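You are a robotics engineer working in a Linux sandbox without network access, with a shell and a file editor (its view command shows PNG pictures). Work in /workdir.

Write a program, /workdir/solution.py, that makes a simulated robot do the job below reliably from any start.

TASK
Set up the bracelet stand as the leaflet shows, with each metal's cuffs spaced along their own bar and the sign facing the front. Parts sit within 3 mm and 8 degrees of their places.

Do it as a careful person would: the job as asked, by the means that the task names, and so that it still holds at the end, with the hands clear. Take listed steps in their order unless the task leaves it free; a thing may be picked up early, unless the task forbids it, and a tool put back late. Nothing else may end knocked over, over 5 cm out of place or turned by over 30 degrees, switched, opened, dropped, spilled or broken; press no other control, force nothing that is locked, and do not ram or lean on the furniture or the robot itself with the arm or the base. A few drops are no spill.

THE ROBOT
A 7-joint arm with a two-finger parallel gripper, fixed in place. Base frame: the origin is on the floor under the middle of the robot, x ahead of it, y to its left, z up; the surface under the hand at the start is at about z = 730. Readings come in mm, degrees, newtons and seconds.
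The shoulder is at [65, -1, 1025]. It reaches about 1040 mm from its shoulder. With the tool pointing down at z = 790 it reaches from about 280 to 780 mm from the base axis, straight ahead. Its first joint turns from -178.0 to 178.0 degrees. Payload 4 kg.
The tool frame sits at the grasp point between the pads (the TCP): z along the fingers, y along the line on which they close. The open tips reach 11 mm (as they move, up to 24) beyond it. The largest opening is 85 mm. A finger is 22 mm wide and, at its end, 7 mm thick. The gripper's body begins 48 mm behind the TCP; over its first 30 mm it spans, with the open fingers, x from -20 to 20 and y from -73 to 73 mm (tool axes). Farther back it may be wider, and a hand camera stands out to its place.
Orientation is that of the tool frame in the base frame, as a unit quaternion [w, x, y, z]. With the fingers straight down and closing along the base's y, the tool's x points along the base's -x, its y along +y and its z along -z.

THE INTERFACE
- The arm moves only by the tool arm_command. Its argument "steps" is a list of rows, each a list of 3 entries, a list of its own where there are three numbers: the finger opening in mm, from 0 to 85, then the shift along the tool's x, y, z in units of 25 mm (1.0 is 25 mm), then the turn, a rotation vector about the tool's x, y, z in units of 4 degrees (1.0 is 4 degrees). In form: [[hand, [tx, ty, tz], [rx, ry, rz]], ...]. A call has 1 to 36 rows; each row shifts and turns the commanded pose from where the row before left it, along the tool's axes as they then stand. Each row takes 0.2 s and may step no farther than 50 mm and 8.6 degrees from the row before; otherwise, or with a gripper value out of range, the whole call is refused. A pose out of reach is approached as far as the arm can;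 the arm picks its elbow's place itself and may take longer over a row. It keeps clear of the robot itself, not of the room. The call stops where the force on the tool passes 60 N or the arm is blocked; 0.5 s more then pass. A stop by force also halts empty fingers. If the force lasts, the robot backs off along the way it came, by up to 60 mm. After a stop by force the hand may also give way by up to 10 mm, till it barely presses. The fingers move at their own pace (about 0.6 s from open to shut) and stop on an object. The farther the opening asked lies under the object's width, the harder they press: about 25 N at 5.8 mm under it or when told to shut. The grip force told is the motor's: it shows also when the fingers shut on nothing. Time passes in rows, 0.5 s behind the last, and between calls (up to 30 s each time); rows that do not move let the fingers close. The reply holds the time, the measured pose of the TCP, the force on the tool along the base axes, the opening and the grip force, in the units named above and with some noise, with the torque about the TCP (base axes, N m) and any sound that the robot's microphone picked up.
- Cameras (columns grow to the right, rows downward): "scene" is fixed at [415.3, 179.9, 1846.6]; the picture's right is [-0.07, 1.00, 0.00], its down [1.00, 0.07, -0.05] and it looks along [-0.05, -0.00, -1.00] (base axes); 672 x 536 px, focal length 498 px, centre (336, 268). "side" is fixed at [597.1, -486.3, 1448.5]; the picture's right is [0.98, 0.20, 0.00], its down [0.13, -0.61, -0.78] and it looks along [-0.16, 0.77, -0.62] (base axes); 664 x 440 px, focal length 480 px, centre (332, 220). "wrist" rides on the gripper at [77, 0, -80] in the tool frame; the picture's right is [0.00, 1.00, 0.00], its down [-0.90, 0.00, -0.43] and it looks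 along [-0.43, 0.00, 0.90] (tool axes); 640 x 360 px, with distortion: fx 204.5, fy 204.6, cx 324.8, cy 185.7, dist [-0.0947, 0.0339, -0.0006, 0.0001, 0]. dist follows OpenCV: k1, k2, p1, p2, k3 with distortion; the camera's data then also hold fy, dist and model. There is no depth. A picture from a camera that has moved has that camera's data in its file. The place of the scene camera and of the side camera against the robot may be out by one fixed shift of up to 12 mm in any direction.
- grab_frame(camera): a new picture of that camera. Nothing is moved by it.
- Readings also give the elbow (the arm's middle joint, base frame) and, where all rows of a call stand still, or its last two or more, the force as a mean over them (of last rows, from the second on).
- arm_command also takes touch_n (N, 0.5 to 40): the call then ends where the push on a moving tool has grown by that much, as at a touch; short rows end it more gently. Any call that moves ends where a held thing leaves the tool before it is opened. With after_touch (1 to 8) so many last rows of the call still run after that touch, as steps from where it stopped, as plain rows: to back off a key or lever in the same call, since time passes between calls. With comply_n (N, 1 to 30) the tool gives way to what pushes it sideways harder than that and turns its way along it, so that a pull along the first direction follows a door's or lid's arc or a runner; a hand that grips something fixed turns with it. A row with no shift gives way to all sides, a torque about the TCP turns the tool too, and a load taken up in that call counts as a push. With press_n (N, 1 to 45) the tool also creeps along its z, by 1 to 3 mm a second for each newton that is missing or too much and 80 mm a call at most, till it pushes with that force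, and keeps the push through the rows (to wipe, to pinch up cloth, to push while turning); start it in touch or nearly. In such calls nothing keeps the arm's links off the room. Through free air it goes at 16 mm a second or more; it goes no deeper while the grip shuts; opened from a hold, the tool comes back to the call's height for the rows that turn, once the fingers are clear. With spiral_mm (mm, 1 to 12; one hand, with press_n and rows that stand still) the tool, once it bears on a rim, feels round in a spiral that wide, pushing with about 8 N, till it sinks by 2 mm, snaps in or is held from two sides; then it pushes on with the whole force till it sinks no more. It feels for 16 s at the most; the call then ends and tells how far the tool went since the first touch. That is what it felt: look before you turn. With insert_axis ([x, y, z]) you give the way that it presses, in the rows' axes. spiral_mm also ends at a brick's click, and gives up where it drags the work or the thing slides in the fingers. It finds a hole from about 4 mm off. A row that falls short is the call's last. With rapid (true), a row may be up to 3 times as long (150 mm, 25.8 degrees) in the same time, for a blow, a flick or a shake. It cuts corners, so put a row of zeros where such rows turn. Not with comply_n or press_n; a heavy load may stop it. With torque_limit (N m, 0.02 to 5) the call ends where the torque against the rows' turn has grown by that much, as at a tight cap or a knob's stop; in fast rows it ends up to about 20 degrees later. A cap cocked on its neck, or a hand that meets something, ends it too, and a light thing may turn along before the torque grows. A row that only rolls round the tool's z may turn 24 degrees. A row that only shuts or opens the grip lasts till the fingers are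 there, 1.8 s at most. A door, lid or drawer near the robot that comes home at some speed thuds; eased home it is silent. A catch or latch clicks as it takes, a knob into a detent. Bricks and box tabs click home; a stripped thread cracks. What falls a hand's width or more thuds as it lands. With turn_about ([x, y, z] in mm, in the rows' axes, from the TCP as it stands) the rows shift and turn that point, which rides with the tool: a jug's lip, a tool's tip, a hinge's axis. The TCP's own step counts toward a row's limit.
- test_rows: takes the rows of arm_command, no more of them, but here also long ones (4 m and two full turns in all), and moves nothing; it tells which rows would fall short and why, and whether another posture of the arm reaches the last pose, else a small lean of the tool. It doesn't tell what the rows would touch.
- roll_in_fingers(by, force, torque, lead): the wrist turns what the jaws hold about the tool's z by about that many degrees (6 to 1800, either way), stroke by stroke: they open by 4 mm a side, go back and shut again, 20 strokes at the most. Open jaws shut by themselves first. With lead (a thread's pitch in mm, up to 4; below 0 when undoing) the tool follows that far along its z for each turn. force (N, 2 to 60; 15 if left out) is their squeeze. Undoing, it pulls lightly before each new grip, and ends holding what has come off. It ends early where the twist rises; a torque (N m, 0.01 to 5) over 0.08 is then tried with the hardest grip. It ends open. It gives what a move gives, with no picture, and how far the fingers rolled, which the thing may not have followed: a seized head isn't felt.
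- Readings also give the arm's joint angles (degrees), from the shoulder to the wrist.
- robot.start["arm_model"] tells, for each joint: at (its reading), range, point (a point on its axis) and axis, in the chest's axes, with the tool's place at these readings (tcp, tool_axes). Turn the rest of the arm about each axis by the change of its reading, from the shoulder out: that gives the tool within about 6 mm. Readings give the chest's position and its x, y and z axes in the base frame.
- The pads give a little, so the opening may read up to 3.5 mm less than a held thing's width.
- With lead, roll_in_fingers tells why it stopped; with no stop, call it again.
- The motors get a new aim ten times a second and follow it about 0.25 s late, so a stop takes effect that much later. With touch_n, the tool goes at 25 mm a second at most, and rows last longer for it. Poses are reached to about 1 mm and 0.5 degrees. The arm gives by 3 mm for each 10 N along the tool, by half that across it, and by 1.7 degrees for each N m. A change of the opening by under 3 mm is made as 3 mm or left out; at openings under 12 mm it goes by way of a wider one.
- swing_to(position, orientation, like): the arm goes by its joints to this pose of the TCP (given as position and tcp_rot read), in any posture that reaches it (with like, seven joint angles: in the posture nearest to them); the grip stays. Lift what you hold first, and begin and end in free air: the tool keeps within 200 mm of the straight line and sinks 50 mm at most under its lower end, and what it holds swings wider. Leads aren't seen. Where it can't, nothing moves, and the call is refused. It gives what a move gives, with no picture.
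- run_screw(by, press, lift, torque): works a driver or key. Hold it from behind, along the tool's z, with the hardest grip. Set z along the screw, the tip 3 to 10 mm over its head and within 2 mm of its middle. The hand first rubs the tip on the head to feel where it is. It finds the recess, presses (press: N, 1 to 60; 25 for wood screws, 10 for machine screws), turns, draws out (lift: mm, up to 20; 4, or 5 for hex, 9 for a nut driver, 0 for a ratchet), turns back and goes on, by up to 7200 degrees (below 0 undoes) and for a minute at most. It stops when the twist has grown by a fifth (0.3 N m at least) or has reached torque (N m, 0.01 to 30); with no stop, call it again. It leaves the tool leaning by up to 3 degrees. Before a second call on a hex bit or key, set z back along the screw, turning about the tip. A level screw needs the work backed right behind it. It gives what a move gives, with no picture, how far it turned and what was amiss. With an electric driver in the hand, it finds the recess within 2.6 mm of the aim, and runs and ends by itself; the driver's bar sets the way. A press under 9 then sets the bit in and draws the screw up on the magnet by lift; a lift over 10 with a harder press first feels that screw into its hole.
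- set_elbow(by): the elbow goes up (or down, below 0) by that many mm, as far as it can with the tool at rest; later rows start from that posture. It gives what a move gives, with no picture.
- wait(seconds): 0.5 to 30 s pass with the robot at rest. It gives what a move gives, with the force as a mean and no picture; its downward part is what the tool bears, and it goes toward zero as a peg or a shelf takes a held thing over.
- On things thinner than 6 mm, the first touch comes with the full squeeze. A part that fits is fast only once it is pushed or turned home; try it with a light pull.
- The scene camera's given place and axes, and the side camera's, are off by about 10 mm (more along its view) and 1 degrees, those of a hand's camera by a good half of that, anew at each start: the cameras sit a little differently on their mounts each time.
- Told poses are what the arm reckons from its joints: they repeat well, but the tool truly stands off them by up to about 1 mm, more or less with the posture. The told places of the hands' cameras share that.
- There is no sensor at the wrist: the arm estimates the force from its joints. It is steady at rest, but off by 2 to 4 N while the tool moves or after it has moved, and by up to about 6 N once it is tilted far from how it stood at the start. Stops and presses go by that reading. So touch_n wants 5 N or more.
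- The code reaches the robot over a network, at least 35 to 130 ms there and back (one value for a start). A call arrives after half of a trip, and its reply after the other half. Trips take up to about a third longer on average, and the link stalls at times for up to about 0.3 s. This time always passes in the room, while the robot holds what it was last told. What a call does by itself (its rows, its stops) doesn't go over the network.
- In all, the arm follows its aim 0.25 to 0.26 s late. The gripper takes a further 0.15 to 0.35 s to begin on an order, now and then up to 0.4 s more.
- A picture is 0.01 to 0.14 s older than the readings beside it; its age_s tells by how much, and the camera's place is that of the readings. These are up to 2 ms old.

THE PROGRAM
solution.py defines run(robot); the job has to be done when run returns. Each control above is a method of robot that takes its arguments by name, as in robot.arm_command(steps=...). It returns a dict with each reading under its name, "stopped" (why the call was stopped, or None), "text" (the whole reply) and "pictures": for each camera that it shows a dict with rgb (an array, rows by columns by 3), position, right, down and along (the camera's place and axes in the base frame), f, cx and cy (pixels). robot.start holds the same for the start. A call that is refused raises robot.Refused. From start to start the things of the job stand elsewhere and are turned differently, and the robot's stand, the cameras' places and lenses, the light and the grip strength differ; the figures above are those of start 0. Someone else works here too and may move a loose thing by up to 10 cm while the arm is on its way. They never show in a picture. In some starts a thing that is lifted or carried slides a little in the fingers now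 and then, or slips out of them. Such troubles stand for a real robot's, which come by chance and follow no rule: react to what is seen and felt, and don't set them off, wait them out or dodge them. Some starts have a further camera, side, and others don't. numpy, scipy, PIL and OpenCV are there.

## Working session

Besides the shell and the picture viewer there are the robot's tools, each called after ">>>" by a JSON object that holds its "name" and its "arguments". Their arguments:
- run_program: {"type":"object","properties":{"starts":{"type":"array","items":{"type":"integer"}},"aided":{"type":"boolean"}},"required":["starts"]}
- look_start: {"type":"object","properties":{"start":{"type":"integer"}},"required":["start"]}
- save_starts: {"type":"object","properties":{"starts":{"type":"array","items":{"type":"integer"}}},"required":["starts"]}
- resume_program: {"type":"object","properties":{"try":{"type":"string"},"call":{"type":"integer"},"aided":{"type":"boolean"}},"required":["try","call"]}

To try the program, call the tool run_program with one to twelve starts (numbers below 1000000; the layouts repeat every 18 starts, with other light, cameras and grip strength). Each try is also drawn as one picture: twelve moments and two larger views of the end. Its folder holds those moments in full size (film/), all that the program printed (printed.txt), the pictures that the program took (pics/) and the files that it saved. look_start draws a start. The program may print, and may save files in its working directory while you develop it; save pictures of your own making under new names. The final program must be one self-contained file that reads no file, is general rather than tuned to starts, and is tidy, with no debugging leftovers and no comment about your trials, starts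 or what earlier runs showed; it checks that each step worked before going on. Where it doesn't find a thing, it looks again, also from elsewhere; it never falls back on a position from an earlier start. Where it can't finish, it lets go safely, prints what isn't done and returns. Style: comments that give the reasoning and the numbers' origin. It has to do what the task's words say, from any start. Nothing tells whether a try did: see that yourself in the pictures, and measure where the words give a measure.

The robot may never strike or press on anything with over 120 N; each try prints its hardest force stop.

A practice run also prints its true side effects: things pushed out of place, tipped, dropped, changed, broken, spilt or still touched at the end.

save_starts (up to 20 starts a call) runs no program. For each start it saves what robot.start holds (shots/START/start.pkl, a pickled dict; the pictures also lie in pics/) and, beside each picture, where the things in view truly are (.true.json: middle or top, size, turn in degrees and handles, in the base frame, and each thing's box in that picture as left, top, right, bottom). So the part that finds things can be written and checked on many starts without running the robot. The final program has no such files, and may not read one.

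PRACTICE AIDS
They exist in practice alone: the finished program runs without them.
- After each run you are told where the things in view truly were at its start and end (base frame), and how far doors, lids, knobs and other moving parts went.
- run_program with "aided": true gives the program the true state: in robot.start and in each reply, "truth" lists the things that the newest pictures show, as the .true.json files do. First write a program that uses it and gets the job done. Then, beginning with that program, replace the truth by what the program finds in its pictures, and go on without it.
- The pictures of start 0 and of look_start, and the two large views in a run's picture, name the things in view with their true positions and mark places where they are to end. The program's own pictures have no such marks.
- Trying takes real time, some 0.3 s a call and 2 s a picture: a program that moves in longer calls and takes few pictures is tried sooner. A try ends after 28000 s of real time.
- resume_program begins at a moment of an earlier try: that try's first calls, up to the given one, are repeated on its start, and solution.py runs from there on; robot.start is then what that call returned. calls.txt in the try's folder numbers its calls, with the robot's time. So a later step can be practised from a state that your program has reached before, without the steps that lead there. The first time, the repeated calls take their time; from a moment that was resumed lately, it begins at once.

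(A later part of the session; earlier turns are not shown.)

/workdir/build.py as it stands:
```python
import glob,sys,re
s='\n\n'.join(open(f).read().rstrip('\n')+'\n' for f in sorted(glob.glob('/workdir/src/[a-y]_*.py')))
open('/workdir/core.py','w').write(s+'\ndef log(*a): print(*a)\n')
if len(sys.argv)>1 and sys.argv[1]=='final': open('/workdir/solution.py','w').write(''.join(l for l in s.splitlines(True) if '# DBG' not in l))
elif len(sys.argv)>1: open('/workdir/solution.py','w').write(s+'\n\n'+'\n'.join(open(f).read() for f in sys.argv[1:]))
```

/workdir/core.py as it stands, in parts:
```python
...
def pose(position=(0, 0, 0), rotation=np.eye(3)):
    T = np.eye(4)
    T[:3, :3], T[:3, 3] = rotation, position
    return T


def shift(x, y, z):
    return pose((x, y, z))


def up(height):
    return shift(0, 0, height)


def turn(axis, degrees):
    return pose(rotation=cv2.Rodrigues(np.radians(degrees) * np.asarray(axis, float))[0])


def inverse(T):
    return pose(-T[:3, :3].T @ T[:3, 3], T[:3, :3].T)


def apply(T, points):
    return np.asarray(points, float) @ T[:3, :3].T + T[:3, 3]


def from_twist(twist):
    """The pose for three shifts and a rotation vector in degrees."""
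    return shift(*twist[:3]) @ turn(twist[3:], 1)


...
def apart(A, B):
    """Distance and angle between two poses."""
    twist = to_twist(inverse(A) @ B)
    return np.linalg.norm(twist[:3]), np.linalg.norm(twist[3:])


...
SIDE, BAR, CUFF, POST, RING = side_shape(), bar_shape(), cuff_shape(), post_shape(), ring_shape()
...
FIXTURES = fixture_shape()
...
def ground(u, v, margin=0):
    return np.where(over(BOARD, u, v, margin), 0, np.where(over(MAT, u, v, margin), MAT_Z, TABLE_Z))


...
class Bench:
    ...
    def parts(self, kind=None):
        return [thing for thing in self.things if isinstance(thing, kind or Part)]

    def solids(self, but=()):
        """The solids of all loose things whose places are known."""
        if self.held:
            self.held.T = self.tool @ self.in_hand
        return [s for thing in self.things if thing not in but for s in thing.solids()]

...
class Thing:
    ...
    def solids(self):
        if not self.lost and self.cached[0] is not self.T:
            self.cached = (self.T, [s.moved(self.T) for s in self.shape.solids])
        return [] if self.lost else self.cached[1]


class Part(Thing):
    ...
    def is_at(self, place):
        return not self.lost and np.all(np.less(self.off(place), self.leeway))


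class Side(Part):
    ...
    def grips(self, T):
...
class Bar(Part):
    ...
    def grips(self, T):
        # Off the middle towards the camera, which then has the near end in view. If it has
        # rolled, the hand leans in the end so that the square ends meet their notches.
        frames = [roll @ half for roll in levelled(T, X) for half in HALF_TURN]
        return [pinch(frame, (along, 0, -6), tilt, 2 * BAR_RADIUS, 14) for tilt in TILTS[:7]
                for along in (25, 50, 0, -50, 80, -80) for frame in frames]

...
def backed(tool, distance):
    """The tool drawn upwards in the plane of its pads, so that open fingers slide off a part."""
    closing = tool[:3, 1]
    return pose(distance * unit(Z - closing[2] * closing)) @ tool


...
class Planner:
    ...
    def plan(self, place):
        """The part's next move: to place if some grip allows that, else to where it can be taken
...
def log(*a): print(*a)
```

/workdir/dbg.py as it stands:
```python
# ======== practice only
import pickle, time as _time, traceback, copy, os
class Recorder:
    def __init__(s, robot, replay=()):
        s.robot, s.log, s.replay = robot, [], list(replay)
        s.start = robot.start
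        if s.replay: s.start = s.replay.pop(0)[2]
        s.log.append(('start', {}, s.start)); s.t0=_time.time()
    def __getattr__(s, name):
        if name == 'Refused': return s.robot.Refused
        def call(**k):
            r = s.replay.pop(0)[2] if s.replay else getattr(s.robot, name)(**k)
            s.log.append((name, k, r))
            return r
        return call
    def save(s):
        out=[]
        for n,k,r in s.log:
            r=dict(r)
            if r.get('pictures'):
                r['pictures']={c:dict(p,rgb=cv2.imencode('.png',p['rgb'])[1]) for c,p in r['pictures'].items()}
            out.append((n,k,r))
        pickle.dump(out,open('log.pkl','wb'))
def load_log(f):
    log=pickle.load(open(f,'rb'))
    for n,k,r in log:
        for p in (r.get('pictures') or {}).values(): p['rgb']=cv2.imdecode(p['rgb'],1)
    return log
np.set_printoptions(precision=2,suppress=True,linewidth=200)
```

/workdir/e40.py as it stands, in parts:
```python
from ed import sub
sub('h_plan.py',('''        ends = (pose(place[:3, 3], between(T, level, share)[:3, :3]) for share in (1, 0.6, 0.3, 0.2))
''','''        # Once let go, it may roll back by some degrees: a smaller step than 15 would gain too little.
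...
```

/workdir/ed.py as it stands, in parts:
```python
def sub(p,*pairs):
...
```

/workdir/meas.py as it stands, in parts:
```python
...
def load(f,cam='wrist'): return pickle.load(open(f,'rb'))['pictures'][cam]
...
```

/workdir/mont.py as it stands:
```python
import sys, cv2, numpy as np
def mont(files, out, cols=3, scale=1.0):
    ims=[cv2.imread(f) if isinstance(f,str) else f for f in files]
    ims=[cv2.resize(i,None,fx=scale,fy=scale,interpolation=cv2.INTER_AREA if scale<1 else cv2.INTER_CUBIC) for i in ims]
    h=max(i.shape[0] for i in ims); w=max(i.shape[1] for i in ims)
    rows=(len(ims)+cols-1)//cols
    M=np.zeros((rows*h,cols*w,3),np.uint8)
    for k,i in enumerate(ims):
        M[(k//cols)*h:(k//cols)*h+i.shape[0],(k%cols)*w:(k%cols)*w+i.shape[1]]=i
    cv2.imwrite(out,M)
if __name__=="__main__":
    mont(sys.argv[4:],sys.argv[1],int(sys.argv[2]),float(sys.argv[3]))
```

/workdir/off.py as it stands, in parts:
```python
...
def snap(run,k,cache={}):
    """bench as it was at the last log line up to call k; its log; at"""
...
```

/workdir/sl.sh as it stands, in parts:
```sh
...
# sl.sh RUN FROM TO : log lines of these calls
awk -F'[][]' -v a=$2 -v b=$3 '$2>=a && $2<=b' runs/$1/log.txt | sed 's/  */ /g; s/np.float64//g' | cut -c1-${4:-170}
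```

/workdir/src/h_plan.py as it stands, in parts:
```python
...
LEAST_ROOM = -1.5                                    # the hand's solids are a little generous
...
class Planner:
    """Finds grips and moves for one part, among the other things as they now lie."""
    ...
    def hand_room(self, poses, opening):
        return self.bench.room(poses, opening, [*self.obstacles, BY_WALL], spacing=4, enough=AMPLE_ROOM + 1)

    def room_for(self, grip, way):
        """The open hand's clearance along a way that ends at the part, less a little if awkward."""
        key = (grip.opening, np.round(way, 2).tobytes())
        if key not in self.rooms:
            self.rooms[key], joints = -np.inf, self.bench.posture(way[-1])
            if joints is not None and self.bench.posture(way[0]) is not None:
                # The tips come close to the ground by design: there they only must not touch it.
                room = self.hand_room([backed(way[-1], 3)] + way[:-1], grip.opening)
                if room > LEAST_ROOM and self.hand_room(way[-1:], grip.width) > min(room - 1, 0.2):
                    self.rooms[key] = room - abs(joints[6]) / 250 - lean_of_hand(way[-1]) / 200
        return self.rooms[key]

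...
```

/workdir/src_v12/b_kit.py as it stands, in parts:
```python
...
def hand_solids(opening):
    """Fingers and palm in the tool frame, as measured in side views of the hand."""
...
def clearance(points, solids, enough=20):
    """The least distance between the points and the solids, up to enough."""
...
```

```bash
cd /workdir; f(){ sed 's/  */ /g; s/np.float64//g' | cut -c1-135; }; grep -E "TROUBLE|plan (brass|shove|nudge|sign)|confirm" runs/046_start150/log.txt | f | head -60; echo; grep -B5 -A4 TROUBLE runs/046_start152/log.txt | f; echo; grep -B5 -A4 TROUBLE runs/046_start154/log.txt | f
```

```text
[32] confirm post [236.19 161.26 -5. 0. -0. 91.41] 0.8 0.44 3 0.0
[41] confirm ring [ 77.98 129.25 -13.8 0. 0. 0.11] 0.82 0.52 3 -0.0
[55] confirm ring [429.91 168.93 -13.8 -0. 0. 1.63] 0.68 0.41 3 -0.0
[286] plan brass cuff 4.7 13 1 [-55. 0. 75.8 0. 0. 0. ]
[317] plan brass cuff 4.7 13 1 [ 0. 0. 75.8 0. 0. 0. ]
[329] TROUBLE the brass cuff slipped out of the fingers [199.29 22.05 190.87] 627.6
[353] confirm brass cuff [ 306.38 101.66 10.69 -121.13 -110.67 19.56] 0.6 0.37 3 -0.5
[380] confirm brass cuff [332.74 131.46 18.15 -2.31 2.05 -21.64] 0.76 0.41 3 0.1
[395] plan nudge brass cuff 4.3 13 [335. 130. 16.8 0. 0. -0. ]
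[427] plan brass cuff 4.2 13 1 [ 0. 0. 75.8 0. 0. 0. ]
[433] TROUBLE the fingers met something at the brass cuff [333.01 99.87 105.17] 874.6
[453] confirm brass cuff [335.18 130.14 17.7 0.51 4.52 176.5 ] 0.75 0.4 3 -0.6
[453] plan brass cuff 4.8 13 1 [ 0. 0. 75.8 0. 0. 0. ]
[458] TROUBLE the fingers met something at the brass cuff [333.46 105.37 105.8 ] 946.0
[478] confirm brass cuff [335.01 130.11 17.7 -2.92 0.27 -4.68] 0.71 0.38 3 -0.6
[511] confirm brass cuff [312.32 107.64 11.32 -61.02 -74.16 58.14] 0.37 0.24 3 -0.5
[524] confirm brass cuff [ 314.47 100.91 10.46 102.87 -112.93 -35.34] 0.67 0.4 3 -0.5
[524] plan brass cuff 0.9 13 1 [ 0. 0. 75.8 0. 0. 0. ]
[562] plan nudge brass cuff 3.9 13 [ 0. 0. 75.8 -0. -0. 0. ]
[591] plan brass cuff -0.5 13 1 [-210.8 120.97 10.46 -54.79 151.94 -47.55]
[611] plan brass cuff 2.6 58 1 [-332.21 260. -20.5 0. 90. -0. ]
[625] TROUBLE the brass cuff slipped out of the fingers [-336.19 258.08 70.02] 1386.5
[652] confirm brass cuff [-336.13 265.46 -20.53 -127.23 -0.14 -127.21] 0.79 0.47 3 -0.0
[652] plan brass cuff 3.5 4.1 1 [-210. 110. 6.27 0. 0. 180. ]
[700] confirm brass cuff [-235.82 117.58 -11.42 43.24 -82.25 43.23] 0.85 0.56 3 0.1
[716] plan brass cuff 3.7 4.1 1 [-210. 110. 6.27 0. 0. 180. ]
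[767] confirm brass cuff [-228.9 133.03 -11.44 66.97 -70.71 66.97] 0.83 0.57 3 0.1
[784] plan brass cuff 2.0 4.1 1 [-210. 110. 6.27 0. 0. 180. ]
[794] TROUBLE the brass cuff slipped out of the fingers [-211.44 111.22 46.32] 1852.0
[834] confirm brass cuff [-231.04 133.5 -11.43 66.44 -71.03 66.43] 0.84 0.58 3 0.1
[834] plan brass cuff 3.8 4.1 1 [-210. 120. 6.27 0. 0. 180. ]
[882] confirm brass cuff [-226.52 148.07 -11.42 52.72 -78.34 52.7 ] 0.82 0.56 3 0.1
[897] plan brass cuff 3.7 4.1 1 [-210. 110. 6.27 0. 0. 180. ]
[948] confirm brass cuff [-221.32 134.58 -11.43 64.06 -72.45 64.06] 0.81 0.56 3 0.1
[963] plan brass cuff 3.8 4.1 1 [-210. 110. 6.27 0. 0. 180. ]
[973] TROUBLE the brass cuff slipped out of the fingers [-249.15 136.48 72.18] 2326.7
[1007] confirm brass cuff [-228.3 135.98 -11.43 62.37 -73.41 62.36] 0.85 0.58 3 0.1
[1007] plan brass cuff 3.8 4.1 1 [-210. 120. 6.27 0. 0. 180. ]
[1056] confirm brass cuff [-252.13 141.24 -11.42 96.6 -46.45 96.58] 0.8 0.57 3 0.1
[1071] plan brass cuff 4.9 58 1 [-328.44 261.56 -20.5 35.18 -84.92 35.18]
[1088] plan brass cuff 3.4 4.1 1 [-328.44 261.56 -20.5 35.18 -84.92 35.18]
[1103] plan brass cuff 4.2 58 1 [335. -70. 16.8 0. 0. 0. ]
[1126] plan brass cuff 4.2 13 1 [55. 0. 75.8 0. 0. 0. ]
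[1331] plan brass ring 4.1 22 1 [160. -40. 14.7 0. 0. -45. ]
[1374] plan sign 4.5 6 1 [ 0. -103.7 -12. 0. 0. 0. ]
[1386] TROUBLE the sign slipped out of the fingers [-210.2 -101.91 96.23] 3186.2
[1404] confirm sign [-236.47 -95.35 -17.16 7.87 0.03 -0.27] 0.89 0.69 3 -4.4
[1409] plan sign 4.8 6 1 [-237. -102. -18. 0. 0. 0.]
[1436] plan sign 4.5 6 1 [ 0. -103.7 -12. 0. 0. 0. ]
[1449] TROUBLE the sign slipped out of the fingers [ 27.53 -105.82 147.09] 3329.2
[1470] confirm sign [ -0.35 -117.14 -11.78 -11.28 0.19 -0.01] 0.78 0.3 3 -2.6
[1480] confirm sign [-40.27 -76. -26. 90. 0. 0. ] 0.0 0.38 3 -4.0
[1487] confirm sign [ 69.73 -76. -26. 90. 0. 0. ] 0.0 0.3 3 -4.0
[1493] confirm sign [ 42.6 -134.94 13.96 -7.45 -174.79 -33.06] 0.4 0.19 3 -4.5
[1501] confirm sign [ 14.73 -76. -26. 90. 0. 0. ] 0.0 0.31 3 -4.0
[1511] confirm sign [-20.27 -76. -26. 90. 0. 0. ] 0.0 0.38 3 -4.0
[1519] confirm sign [ -9.95 -76.48 -19.61 94.06 -1.26 0.49] 0.25 0.31 3 -4.5
[1555] confirm sign [-261.21 29.61 -15. 59.12 83.15 83.15] 0.75 0.66 3 0.0
[1679] plan nudge aluminium cuff 4.1 13 [ 0. 62. 105.8 -0. 0. -0. ]
[1707] plan nudge aluminium cuff 4.4 13 [ 55. 62. 105.8 -0. 0. 0. ]

[101] inspect side [-0.12 0.03 1.01 0.09 0.11 -0.05] 0.89 992 0.89 [0.89 0.88 0.87 0.88 0.9 0.5 ]
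[101] plan bar 4.8 24 1 [ 0. -62. 61. 0. 0. 0.]
[105] bar at [-167.3 60.32 -6.09 -1.15 -1.01 89.95] moved [ 0.11 0.59 0.19 0.56 0.08 -0.06] 0.89
[106] touch [-166.06 111. 26.79] [0.4, -0.5, 0.4]
[107] down True [ 0.21 0.88 -15.25 -0.37 -0.22 -0.02] [1.3, -0.8, 0.8] [44.9, 47.7, -2.5, 85.6, 2.2, 46.8, -3.2]
[108] TROUBLE the fingers met something at the bar [-167.4 109.47 66.39] 244.9
[118] stock 0.74 [-0.27 -0.26 -0.13 -0.05 -0.03 -0.03]
[118] still at bar [(-152.0, 86.0, -6.0, 0.48), (-177.0, 73.0, 17.0, 0.07)]
[127] confirm bar [-152.4 86.18 -6.1 66.04 -66.92 -71.66] 0.86 0.46 3 -0.1
[127] plan bar 4.7 24 1 [ 0. -62. 61. 0. 0. 0.]

[150] inspect bar [-0.33 -0.06 0.27 0.25 -0.02 -0.12] 0.86 605 0.86 [0.88 0.86 0.69 0.85 0.85 0.71]
[150] plan bar 4.7 24 1 [ 0. 62. 121. 0. 0. 0.]
[153] bar at [-277.31 60.27 -6.54 1. 1.34 89.99] moved [ 0.18 -0.57 0.59 -0.11 0.22 -0.01] 0.93
[155] down False [ 0.05 -0.11 -0.18 -0.27 0.3 0.33] [0.0, 0.8, 1.0] [12.3, 45.5, -16.0, 98.1, 18.7, 39.1, -38.7]
[157] in hand [ 0.03 -0.06 -0.47 0.02 1.77 -0.07] 0.08 62 0.0
[159] TROUBLE the fingers, at 0 mm, do not hold the bar as they should [-278. 85.42 66.46] 334.7
[170] stock 0.8 [-0.82 -0.1 -0.49 -0.04 0. -0.1 ]
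[170] still at bar [(-244.0, 72.0, -13.0, 0.1), (-253.0, 85.0, 4.0, 0.08)]
[170] search bar (90, 84) [(-219.0, 88.0, -5.0, 0.51), (-258.0, 118.0, -6.0, 0.23), (-180.0, 59.0, -5.0, 0.17), (-200.0, 83.0, 22.0, 0.
[179] confirm bar [-218.88 88.49 -6.06 -24.32 8.23 -36.8 ] 0.95 0.52 3 -0.1
```

```bash
cd /workdir && ls runs/046_start150 runs/046_start150/film | head -40 | tr '\n' ' '; cat > t85.py <<'EOF'
"""end pictures of a run prefix: the three review views"""
import sys,glob,cv2,numpy as np
from mont import mont
ims=[]
for d in sorted(glob.glob(f'runs/{sys.argv[1]}*')):
    fs=sorted(glob.glob(d+'/pics/*wrist.png'),key=lambda f:int(f.split('/')[-1].split('_')[0]))
    im=cv2.imread(fs[int(sys.argv[2])])[20:290,130:510].copy(); cv2.putText(im,d[-3:],(3,16),0,0.55,(255,0,0),2); ims.append(im)
mont(ims,'v_a.png',4,1.0)
EOF
python3 t85.py 046 -2
```

```text
runs/046_start150: calls.txt film film.png log.pkl log.txt pics printed.txt snaps.pkl solution.py  runs/046_start150/film: 00_0s.png 01_106s.png 02_196s.png 03_391s.png 04_761s.png 05_1053s.png 06_1469s.png 07_1807s.png 08_2494s.png 09_3414s.png 10_3784s.png 11_4273s.png 
```

View /workdir/v_a.png

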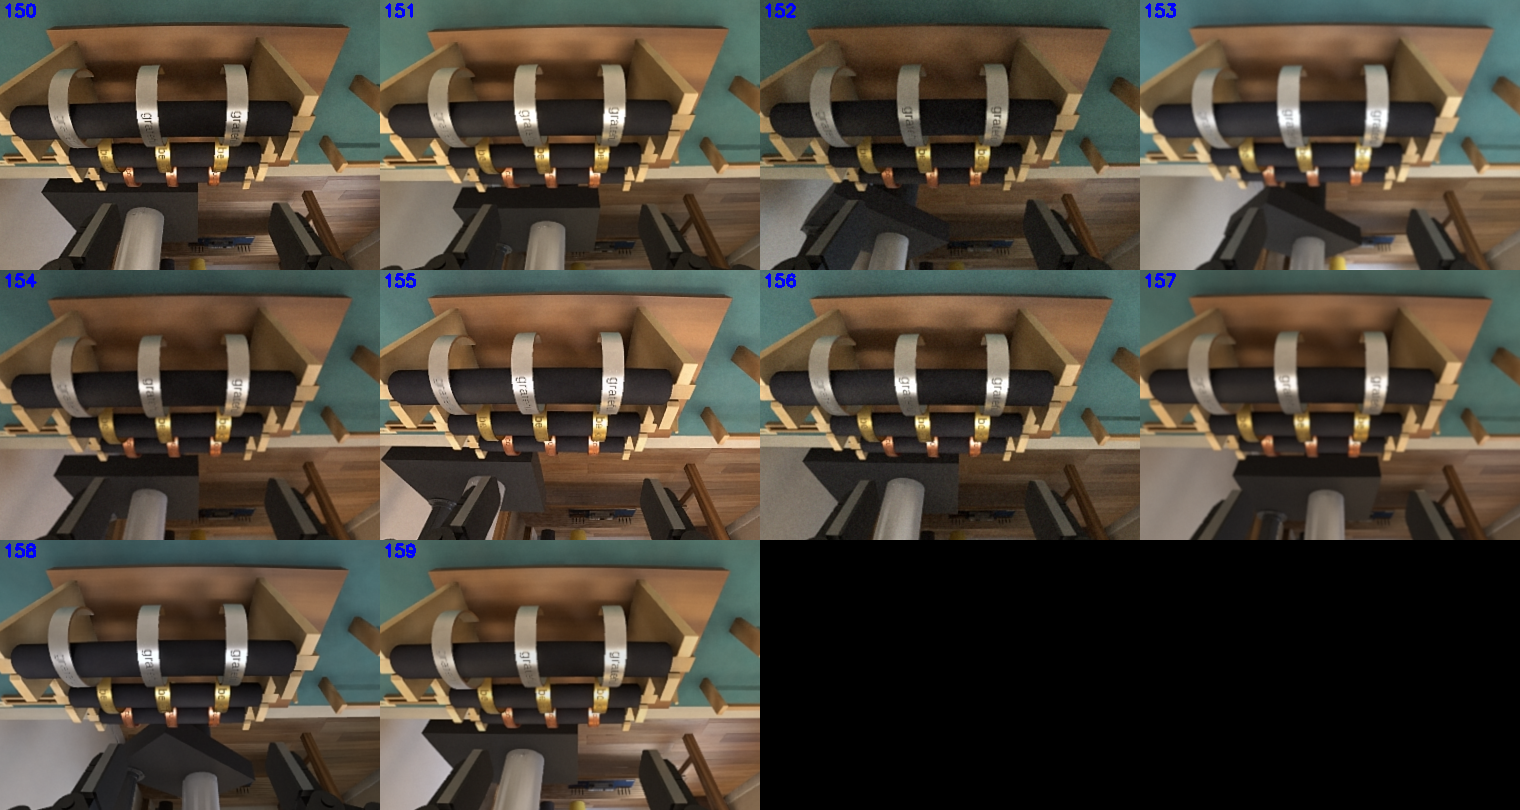

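```bash
cd /workdir && sed -n '/^# -* the hand/,/^def clearance/p' src/b_kit.py; cat > t86.py <<'EOF'
from off import *
def sweep(part,grip,tool):
    pts=apply(inverse(grip.T),part.shape.skin); d=(inverse(tool)@backed(tool,1))[:3,3]; H=hand_solids(round(grip.opening))
    return round(clearance(pts,H,5),1),round(clearance(np.vstack([pts-by*d for by in range(5,part.overlook,5)]),H,5),1)
for run in ('046_start150',):
  for l in open(f'runs/{run}/log.txt'):
    if ' plan ' in l and 'nudge' not in l and 'shove' not in l:
        k=int(l[1:].split(']')[0]); name=' '.join(l.split('[')[1].split()[2:-3]); w=float(l.split('[')[1].split()[-2])
        place=from_twist(np.array(l.split('[')[2].split(']')[0].split(),float))
        L=[x for x in open(f'runs/{run}/log.txt') if x.startswith('[') and int(x[1:].split(']')[0])>k and ' at [' in x][0]
        T=from_twist(np.array(L.split('[')[2].split(']')[0].split(),float)); k2=int(L[1:].split(']')[0])
        b,lg,at=snap(run,k2); part=[p for p in b.parts() if p.name==name][0]
        tool=b.tool
        g=min((g for g in part.grips(T) if abs(g.width-w)<.1),key=lambda g:sum(apart(backed(T@g.T,part.overlook),tool)))
        print(k,name,w,'take',sweep(part,g,T@g.T),'leave',sweep(part,g,place@g.T))
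EOF
OMP_NUM_THREADS=1 python3 t86.py | sed 's/np.float64//g'
```

```text
# ---------------------------------------------------------------- the hand

def tip_reach(opening):
    """How far the tips stand beyond the TCP: they swing on links of 57 mm."""
    return np.sqrt(57.15 ** 2 - (opening / 2 - 5) ** 2) - 33


@functools.lru_cache(maxsize=None)
def hand_solids(opening):
    """Fingers and palm in the tool frame, as measured in side views of the hand."""
    pad, tip = opening / 2, tip_reach(opening)
    solids = [box((0, 0, -80), (42, 84, 40)), box((0, 0, -54), (30, 44, 12))]
    for s in (-1, 1):
        inner, outer = (s * (pad + 8), tip - 44), (s * (pad + 25.5), tip - 51)
        crank = (s * 60, -65 - 24 * (opening / 85) ** 1.2)
        solids += [box((0, s * (pad + 3.75), tip - 18.75), (22, 7.5, 37.5)),
                   box((0, s * (pad + 10.5), tip - 23), (15, 7, 35)),
                   link(inner, outer, 12, 28), link(outer, crank, 13, 32),
                   link((s * 13, -77), inner, 12, 39), cylinder((0, *inner), 6, 30, True),
                   cylinder((0, *outer), 6.3, 29, True), cylinder((0, *crank), 7, 32, True)]
    return solids


# Behind the palm: wrist, hand camera on its stalk, and two housings, all with some mm to spare.
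WRIST = [cylinder((0, 0, -165), 42, 130), cylinder((0, 0, -295), 55, 130),
         box((83, 0, -98), (46, 40, 44)), box((52, 0, -120), (36, 24, 30)),
         box((58, 0, -158), (50, 104, 42)), box((-45, 0, -104), (32, 36, 42))]


@functools.lru_cache(maxsize=None)
def hand_skin(opening, spacing):
    return np.vstack([s.skin(spacing) for s in hand_solids(opening)]
                     + [s.skin(max(spacing, 12)) for s in WRIST])


def within(columns, bounds, margin=0):
    """Which of the points, given as columns, lie between the bounds."""
    return ((columns > bounds[0, :, None] - margin) & (columns < bounds[1, :, None] + margin)).all(axis=0)


def depth_in(points, solids):
    """How deep each point lies in any of the solids."""
    depths, columns = np.zeros(len(points)), points.T.copy()
    for solid in solids:
        near = within(columns, solid.bounds)
        if near.any():
            depths[near] = np.maximum(depths[near], -solid.distance(points[near]))
    return depths


def clearance(points, solids, enough=20):
55 side 9.0 take (5, 5) leave (5, 5)
81 side 9.0 take (5, 5) leave (5, 5)
108 bar 24.0 take (5, 5) leave (5, 5)
135 bar 24.0 take (5, 5) leave (5, 5)
163 bar 24.0 take (5, 5) leave (5, 5)
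188 aluminium cuff 13.0 take (5, 5) leave (5, 5)
220 aluminium cuff 13.0 take (5, 5) leave (5, 5)
254 aluminium cuff 13.0 take (5, 5) leave (5, 5)
286 brass cuff 13.0 take (5, 5) leave (5, 5)
317 brass cuff 13.0 take (5, 5) leave (5, 5)
427 brass cuff 13.0 take (5, 5) leave (5, 5)
453 brass cuff 13.0 take (5, 5) leave (5, 5)
524 brass cuff 13.0 take (5, 5) leave (5, 5)
591 brass cuff 13.0 take (5, 5) leave (5, 5)
611 brass cuff 58.0 take (5, 5) leave (5, 5)
652 brass cuff 4.1 take ((2.5), 5) leave ((2.5), (-3.7))
716 brass cuff 4.1 take ((2.5), 5) leave ((2.5), (-3.7))
784 brass cuff 4.1 take ((3.4), 5) leave ((3.4), (-3.0))
834 brass cuff 4.1 take ((2.5), 5) leave ((2.5), (-3.7))
897 brass cuff 4.1 take ((2.5), 5) leave ((2.5), (-3.7))
963 brass cuff 4.1 take ((2.5), 5) leave ((2.5), (-3.7))
1007 brass cuff 4.1 take ((2.5), 5) leave ((2.5), (-3.7))
1071 brass cuff 58.0 take (5, 5) leave (5, 5)
1088 brass cuff 4.1 take ((4.4), (4.5)) leave ((4.4), (4.5))
1103 brass cuff 58.0 take (5, 5) leave (5, 5)
1126 brass cuff 13.0 take (5, 5) leave (5, 5)
1161 copper cuff 13.0 take (5, 5) leave (5, 5)
1195 copper cuff 13.0 take (5, 5) leave (5, 5)
1226 copper cuff 13.0 take (5, 5) leave (5, 5)
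1263 post 16.6 take (5, 5) leave (5, 5)
1301 post 16.6 take (5, 5) leave (5, 5)
1331 brass ring 22.0 take (5, 5) leave (5, 5)
1350 silver ring 22.0 take (5, 5) leave (5, 5)
1374 sign 6.0 take ((3.5), (3.5)) leave ((3.5), (3.5))
1409 sign 6.0 take ((3.5), (3.5)) leave ((3.5), (3.5))
1436 sign 6.0 take ((3.5), (3.5)) leave ((3.5), (3.5))
1789 sign 42.0 take (5, 5) leave (5, 5)
1815 sign 42.0 take (5, 5) leave (5, 5)
1849 sign 6.0 take (5, 5) leave (5, 5)
1880 sign 6.0 take ((3.5), (3.5)) leave ((3.5), (3.5))
```

```bash
cd /workdir && cat > e41.py <<'EOF'
from ed import sub
sub('h_plan.py',('''    def room_for(self, grip, way):
''','''    def slides_off(self, grip, tool):
        """Whether the open fingers, drawn up from this grip, stay clear of the part itself."""
        skin = apply(tool @ inverse(grip.T), self.part.shape.skin)
        passed = [apply(inverse(backed(tool, by)), skin) for by in range(5, self.part.overlook, 5)]
        return clearance(np.vstack(passed), hand_solids(round(grip.opening)), 0) > LEAST_ROOM

    def room_for(self, grip, way):
'''),('''                if room > LEAST_ROOM and self.hand_room(way[-1:], grip.width) > min(room - 1, 0.2):
''','''                if (room > LEAST_ROOM and self.hand_room(way[-1:], grip.width) > min(room - 1, 0.2)
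                        and self.slides_off(grip, way[-1])):
'''))
EOF
python3 e41.py; python3 build.py dbg.py x_run.py; cat > t87.py <<'EOF'
from off import *
import re
cnt=collections.Counter()
for f in sorted(glob.glob('runs/0[234]*/snaps.pkl')):
    run=f.split('/')[1]
    lines=[x for x in open(f'runs/{run}/log.txt') if x.startswith('[')]
    if not any('TROUBLE' in x for x in lines) or not os.path.exists(f'runs/{run}/log.pkl'): continue
    lg=pickle.load(open(f'runs/{run}/log.pkl','rb')); S=pickle.load(open(f,'rb'))
    for i,l in enumerate(lines[:-1]):
        if ' plan ' in l and 'nudge' not in l and 'shove' not in l and ' at [' in lines[i+1]:
            name=' '.join(l.split('[')[1].split()[2:-3]); w=float(l.split('[')[1].split()[-2])
            place=from_twist(np.array(l.split('[')[2].split(']')[0].split(),float)); L=lines[i+1]
            T=from_twist(np.array(L.split('[')[2].split(']')[0].split(),float)); k2=int(L[1:].split(']')[0])
            r=[r for n,a,r in lg[:k2+1] if 'tcp_rot' in r][-1]; q=r['tcp_rot']
            tool=inverse(S[k2]['frame'])@pose(r['position'],Rotation.from_quat([*q[1:],q[0]]).as_matrix())
            part=globals()[name.split()[-1].capitalize()](name,T)
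            G=[g for g in part.grips(T) if abs(g.width-w)<.1]
            if not G: continue
            g=min(G,key=lambda g:sum(apart(backed(T@g.T,part.overlook),tool)))
            P=Planner.__new__(Planner); P.part=part
            ok=(bool(P.slides_off(g,T@g.T)),bool(P.slides_off(g,place@g.T))); cnt[name.split()[-1],w,ok]+=1
for k in sorted(cnt): print(k,cnt[k])
EOF
OMP_NUM_THREADS=1 timeout 560 python3 t87.py
```

```text
('bar', 24.0, (True, True)) 103
('cuff', 4.1, (False, False)) 1
('cuff', 4.1, (False, True)) 1
('cuff', 4.1, (True, False)) 13
('cuff', 4.1, (True, True)) 6
('cuff', 13.0, (True, True)) 282
('cuff', 58.0, (True, True)) 19
('post', 16.6, (True, True)) 46
('ring', 22.0, (True, True)) 53
('side', 9.0, (True, True)) 63
('sign', 6.0, (True, True)) 33
('sign', 42.0, (True, True)) 6
```

```bash
cd /workdir && cat > t88.py <<'EOF'
from off import *
rng=np.random.default_rng(int(sys.argv[1]))
for run in sys.argv[2:]:
    k=[int(l[1:].split(']')[0]) for l in open(f'runs/{run}/log.txt') if 'plan brass cuff' in l][0]
    b,lg,at=snap(run,k); c=[p for p in b.parts(Cuff) if p.name=='brass cuff'][0]; place=shift(-55,0,75.8); out=[]
    for n in range(6):
        while True:
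            u,v=rng.uniform(200,480),rng.uniform(-130,200)
            T=shift(u,v,0)@turn(Z,rng.uniform(0,360))@(turn(Y,rng.choice([90,-90])) if n%3 else turn(X,180))
            p=apply(T,CUFF.skin); T=up(-np.min(p[:,2]-ground(p[:,0],p[:,1])))@T
            if clearance(apply(T,CUFF.skin),b.solids([c])+FIXTURES.solids[2:])>2: break
        c.T=T; t=time.time(); seq=''
        for j in range(6):
            m=Planner(b,c).plan(place)
            if not m: seq+='X'; break
            c.T=m.place; seq+={13:'e',58:'d',4.1:'w'}[round(m.grip.width,1)]
            if c.is_at(place): break
        out.append(f"{'F' if n%3 else 'B'}:{seq}/{time.time()-t:.0f}s")
    print(run,*out,flush=True)
EOF
(OMP_NUM_THREADS=1 timeout 560 python3 t88.py 1 041_start14{4,5,7,8,9} > o1.txt 2>&1 &  OMP_NUM_THREADS=1 timeout 560 python3 t88.py 2 046_start15{0,1,2,5,7,8} > o2.txt 2>&1; wait); cat o1.txt o2.txt
```

```text
041_start144 B:X/29s F:dde/25s F:dde/41s B:ewde/39s F:dde/24s F:wde/26s
041_start145 B:edde/89s F:wde/39s F:dde/42s B:eedde/95s F:X/52s F:dde/33s
046_start150 B:ewdde/61s F:wde/24s F:dde/23s B:ewdde/50s F:wde/23s F:dde/22s
046_start151 B:wwde/65s F:dde/30s F:wde/36s B:ewde/51s F:dde/33s F:dde/30s
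```

```bash
cd /workdir && cp -r src src_v13 && python3 build.py final && python3 -m py_compile solution.py && python3 names.py | grep -v "unused local"; wc -l solution.py; awk 'length>110' solution.py | wc -l; grep -n -i -E "DBG|[^._]log\(|open\(|pickle|truth|trial|earlier run|start [0-9]|TODO" solution.py; grep -n "print(" solution.py; sed -n 1,40p solution.py; md5sum solution.py
```

```text
unused globals ['run']
unused methods []
stored never loaded []
2380 solution.py
0
2348:            print(f"Trouble: {trouble}.")
2377:        print(f"Stopped: {reason}.")
2380:    print("Not in place: " + ", ".join(missing) + "." if missing else "The stand is set up.")
"""Sets up the bracelet stand in the order of its leaflet.

Everything is planned in the stand's frame: the origin lies on top of the base board, midway
between its two long slots; u runs to the right (to the cuff racks), v to the back (to the
leaflet), z up. Lengths are in mm, angles in degrees, poses are 4 x 4 matrices.

The sizes of the kit were measured by triangulation in hand-camera pictures; the places of the
parts on the finished stand are read off the leaflet. Where the kit lies, how the hand camera sits
on its mount and where each part is are found anew, by fitting these shapes to edges in pictures.
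"""
import collections
import functools
import itertools

import cv2
import numpy as np
from scipy.spatial.transform import Rotation


class Trouble(Exception):
    """A step did not go as it should; the text says what was seen or felt."""


class Stuck(Exception):
    """The job cannot go on."""


# ---------------------------------------------------------------- poses

X, Y, Z = np.eye(3)


def pose(position=(0, 0, 0), rotation=np.eye(3)):
    T = np.eye(4)
    T[:3, :3], T[:3, 3] = rotation, position
    return T


def shift(x, y, z):
    return pose((x, y, z))
f0e0302dc1d1c7230388af366836b716  solution.py
```

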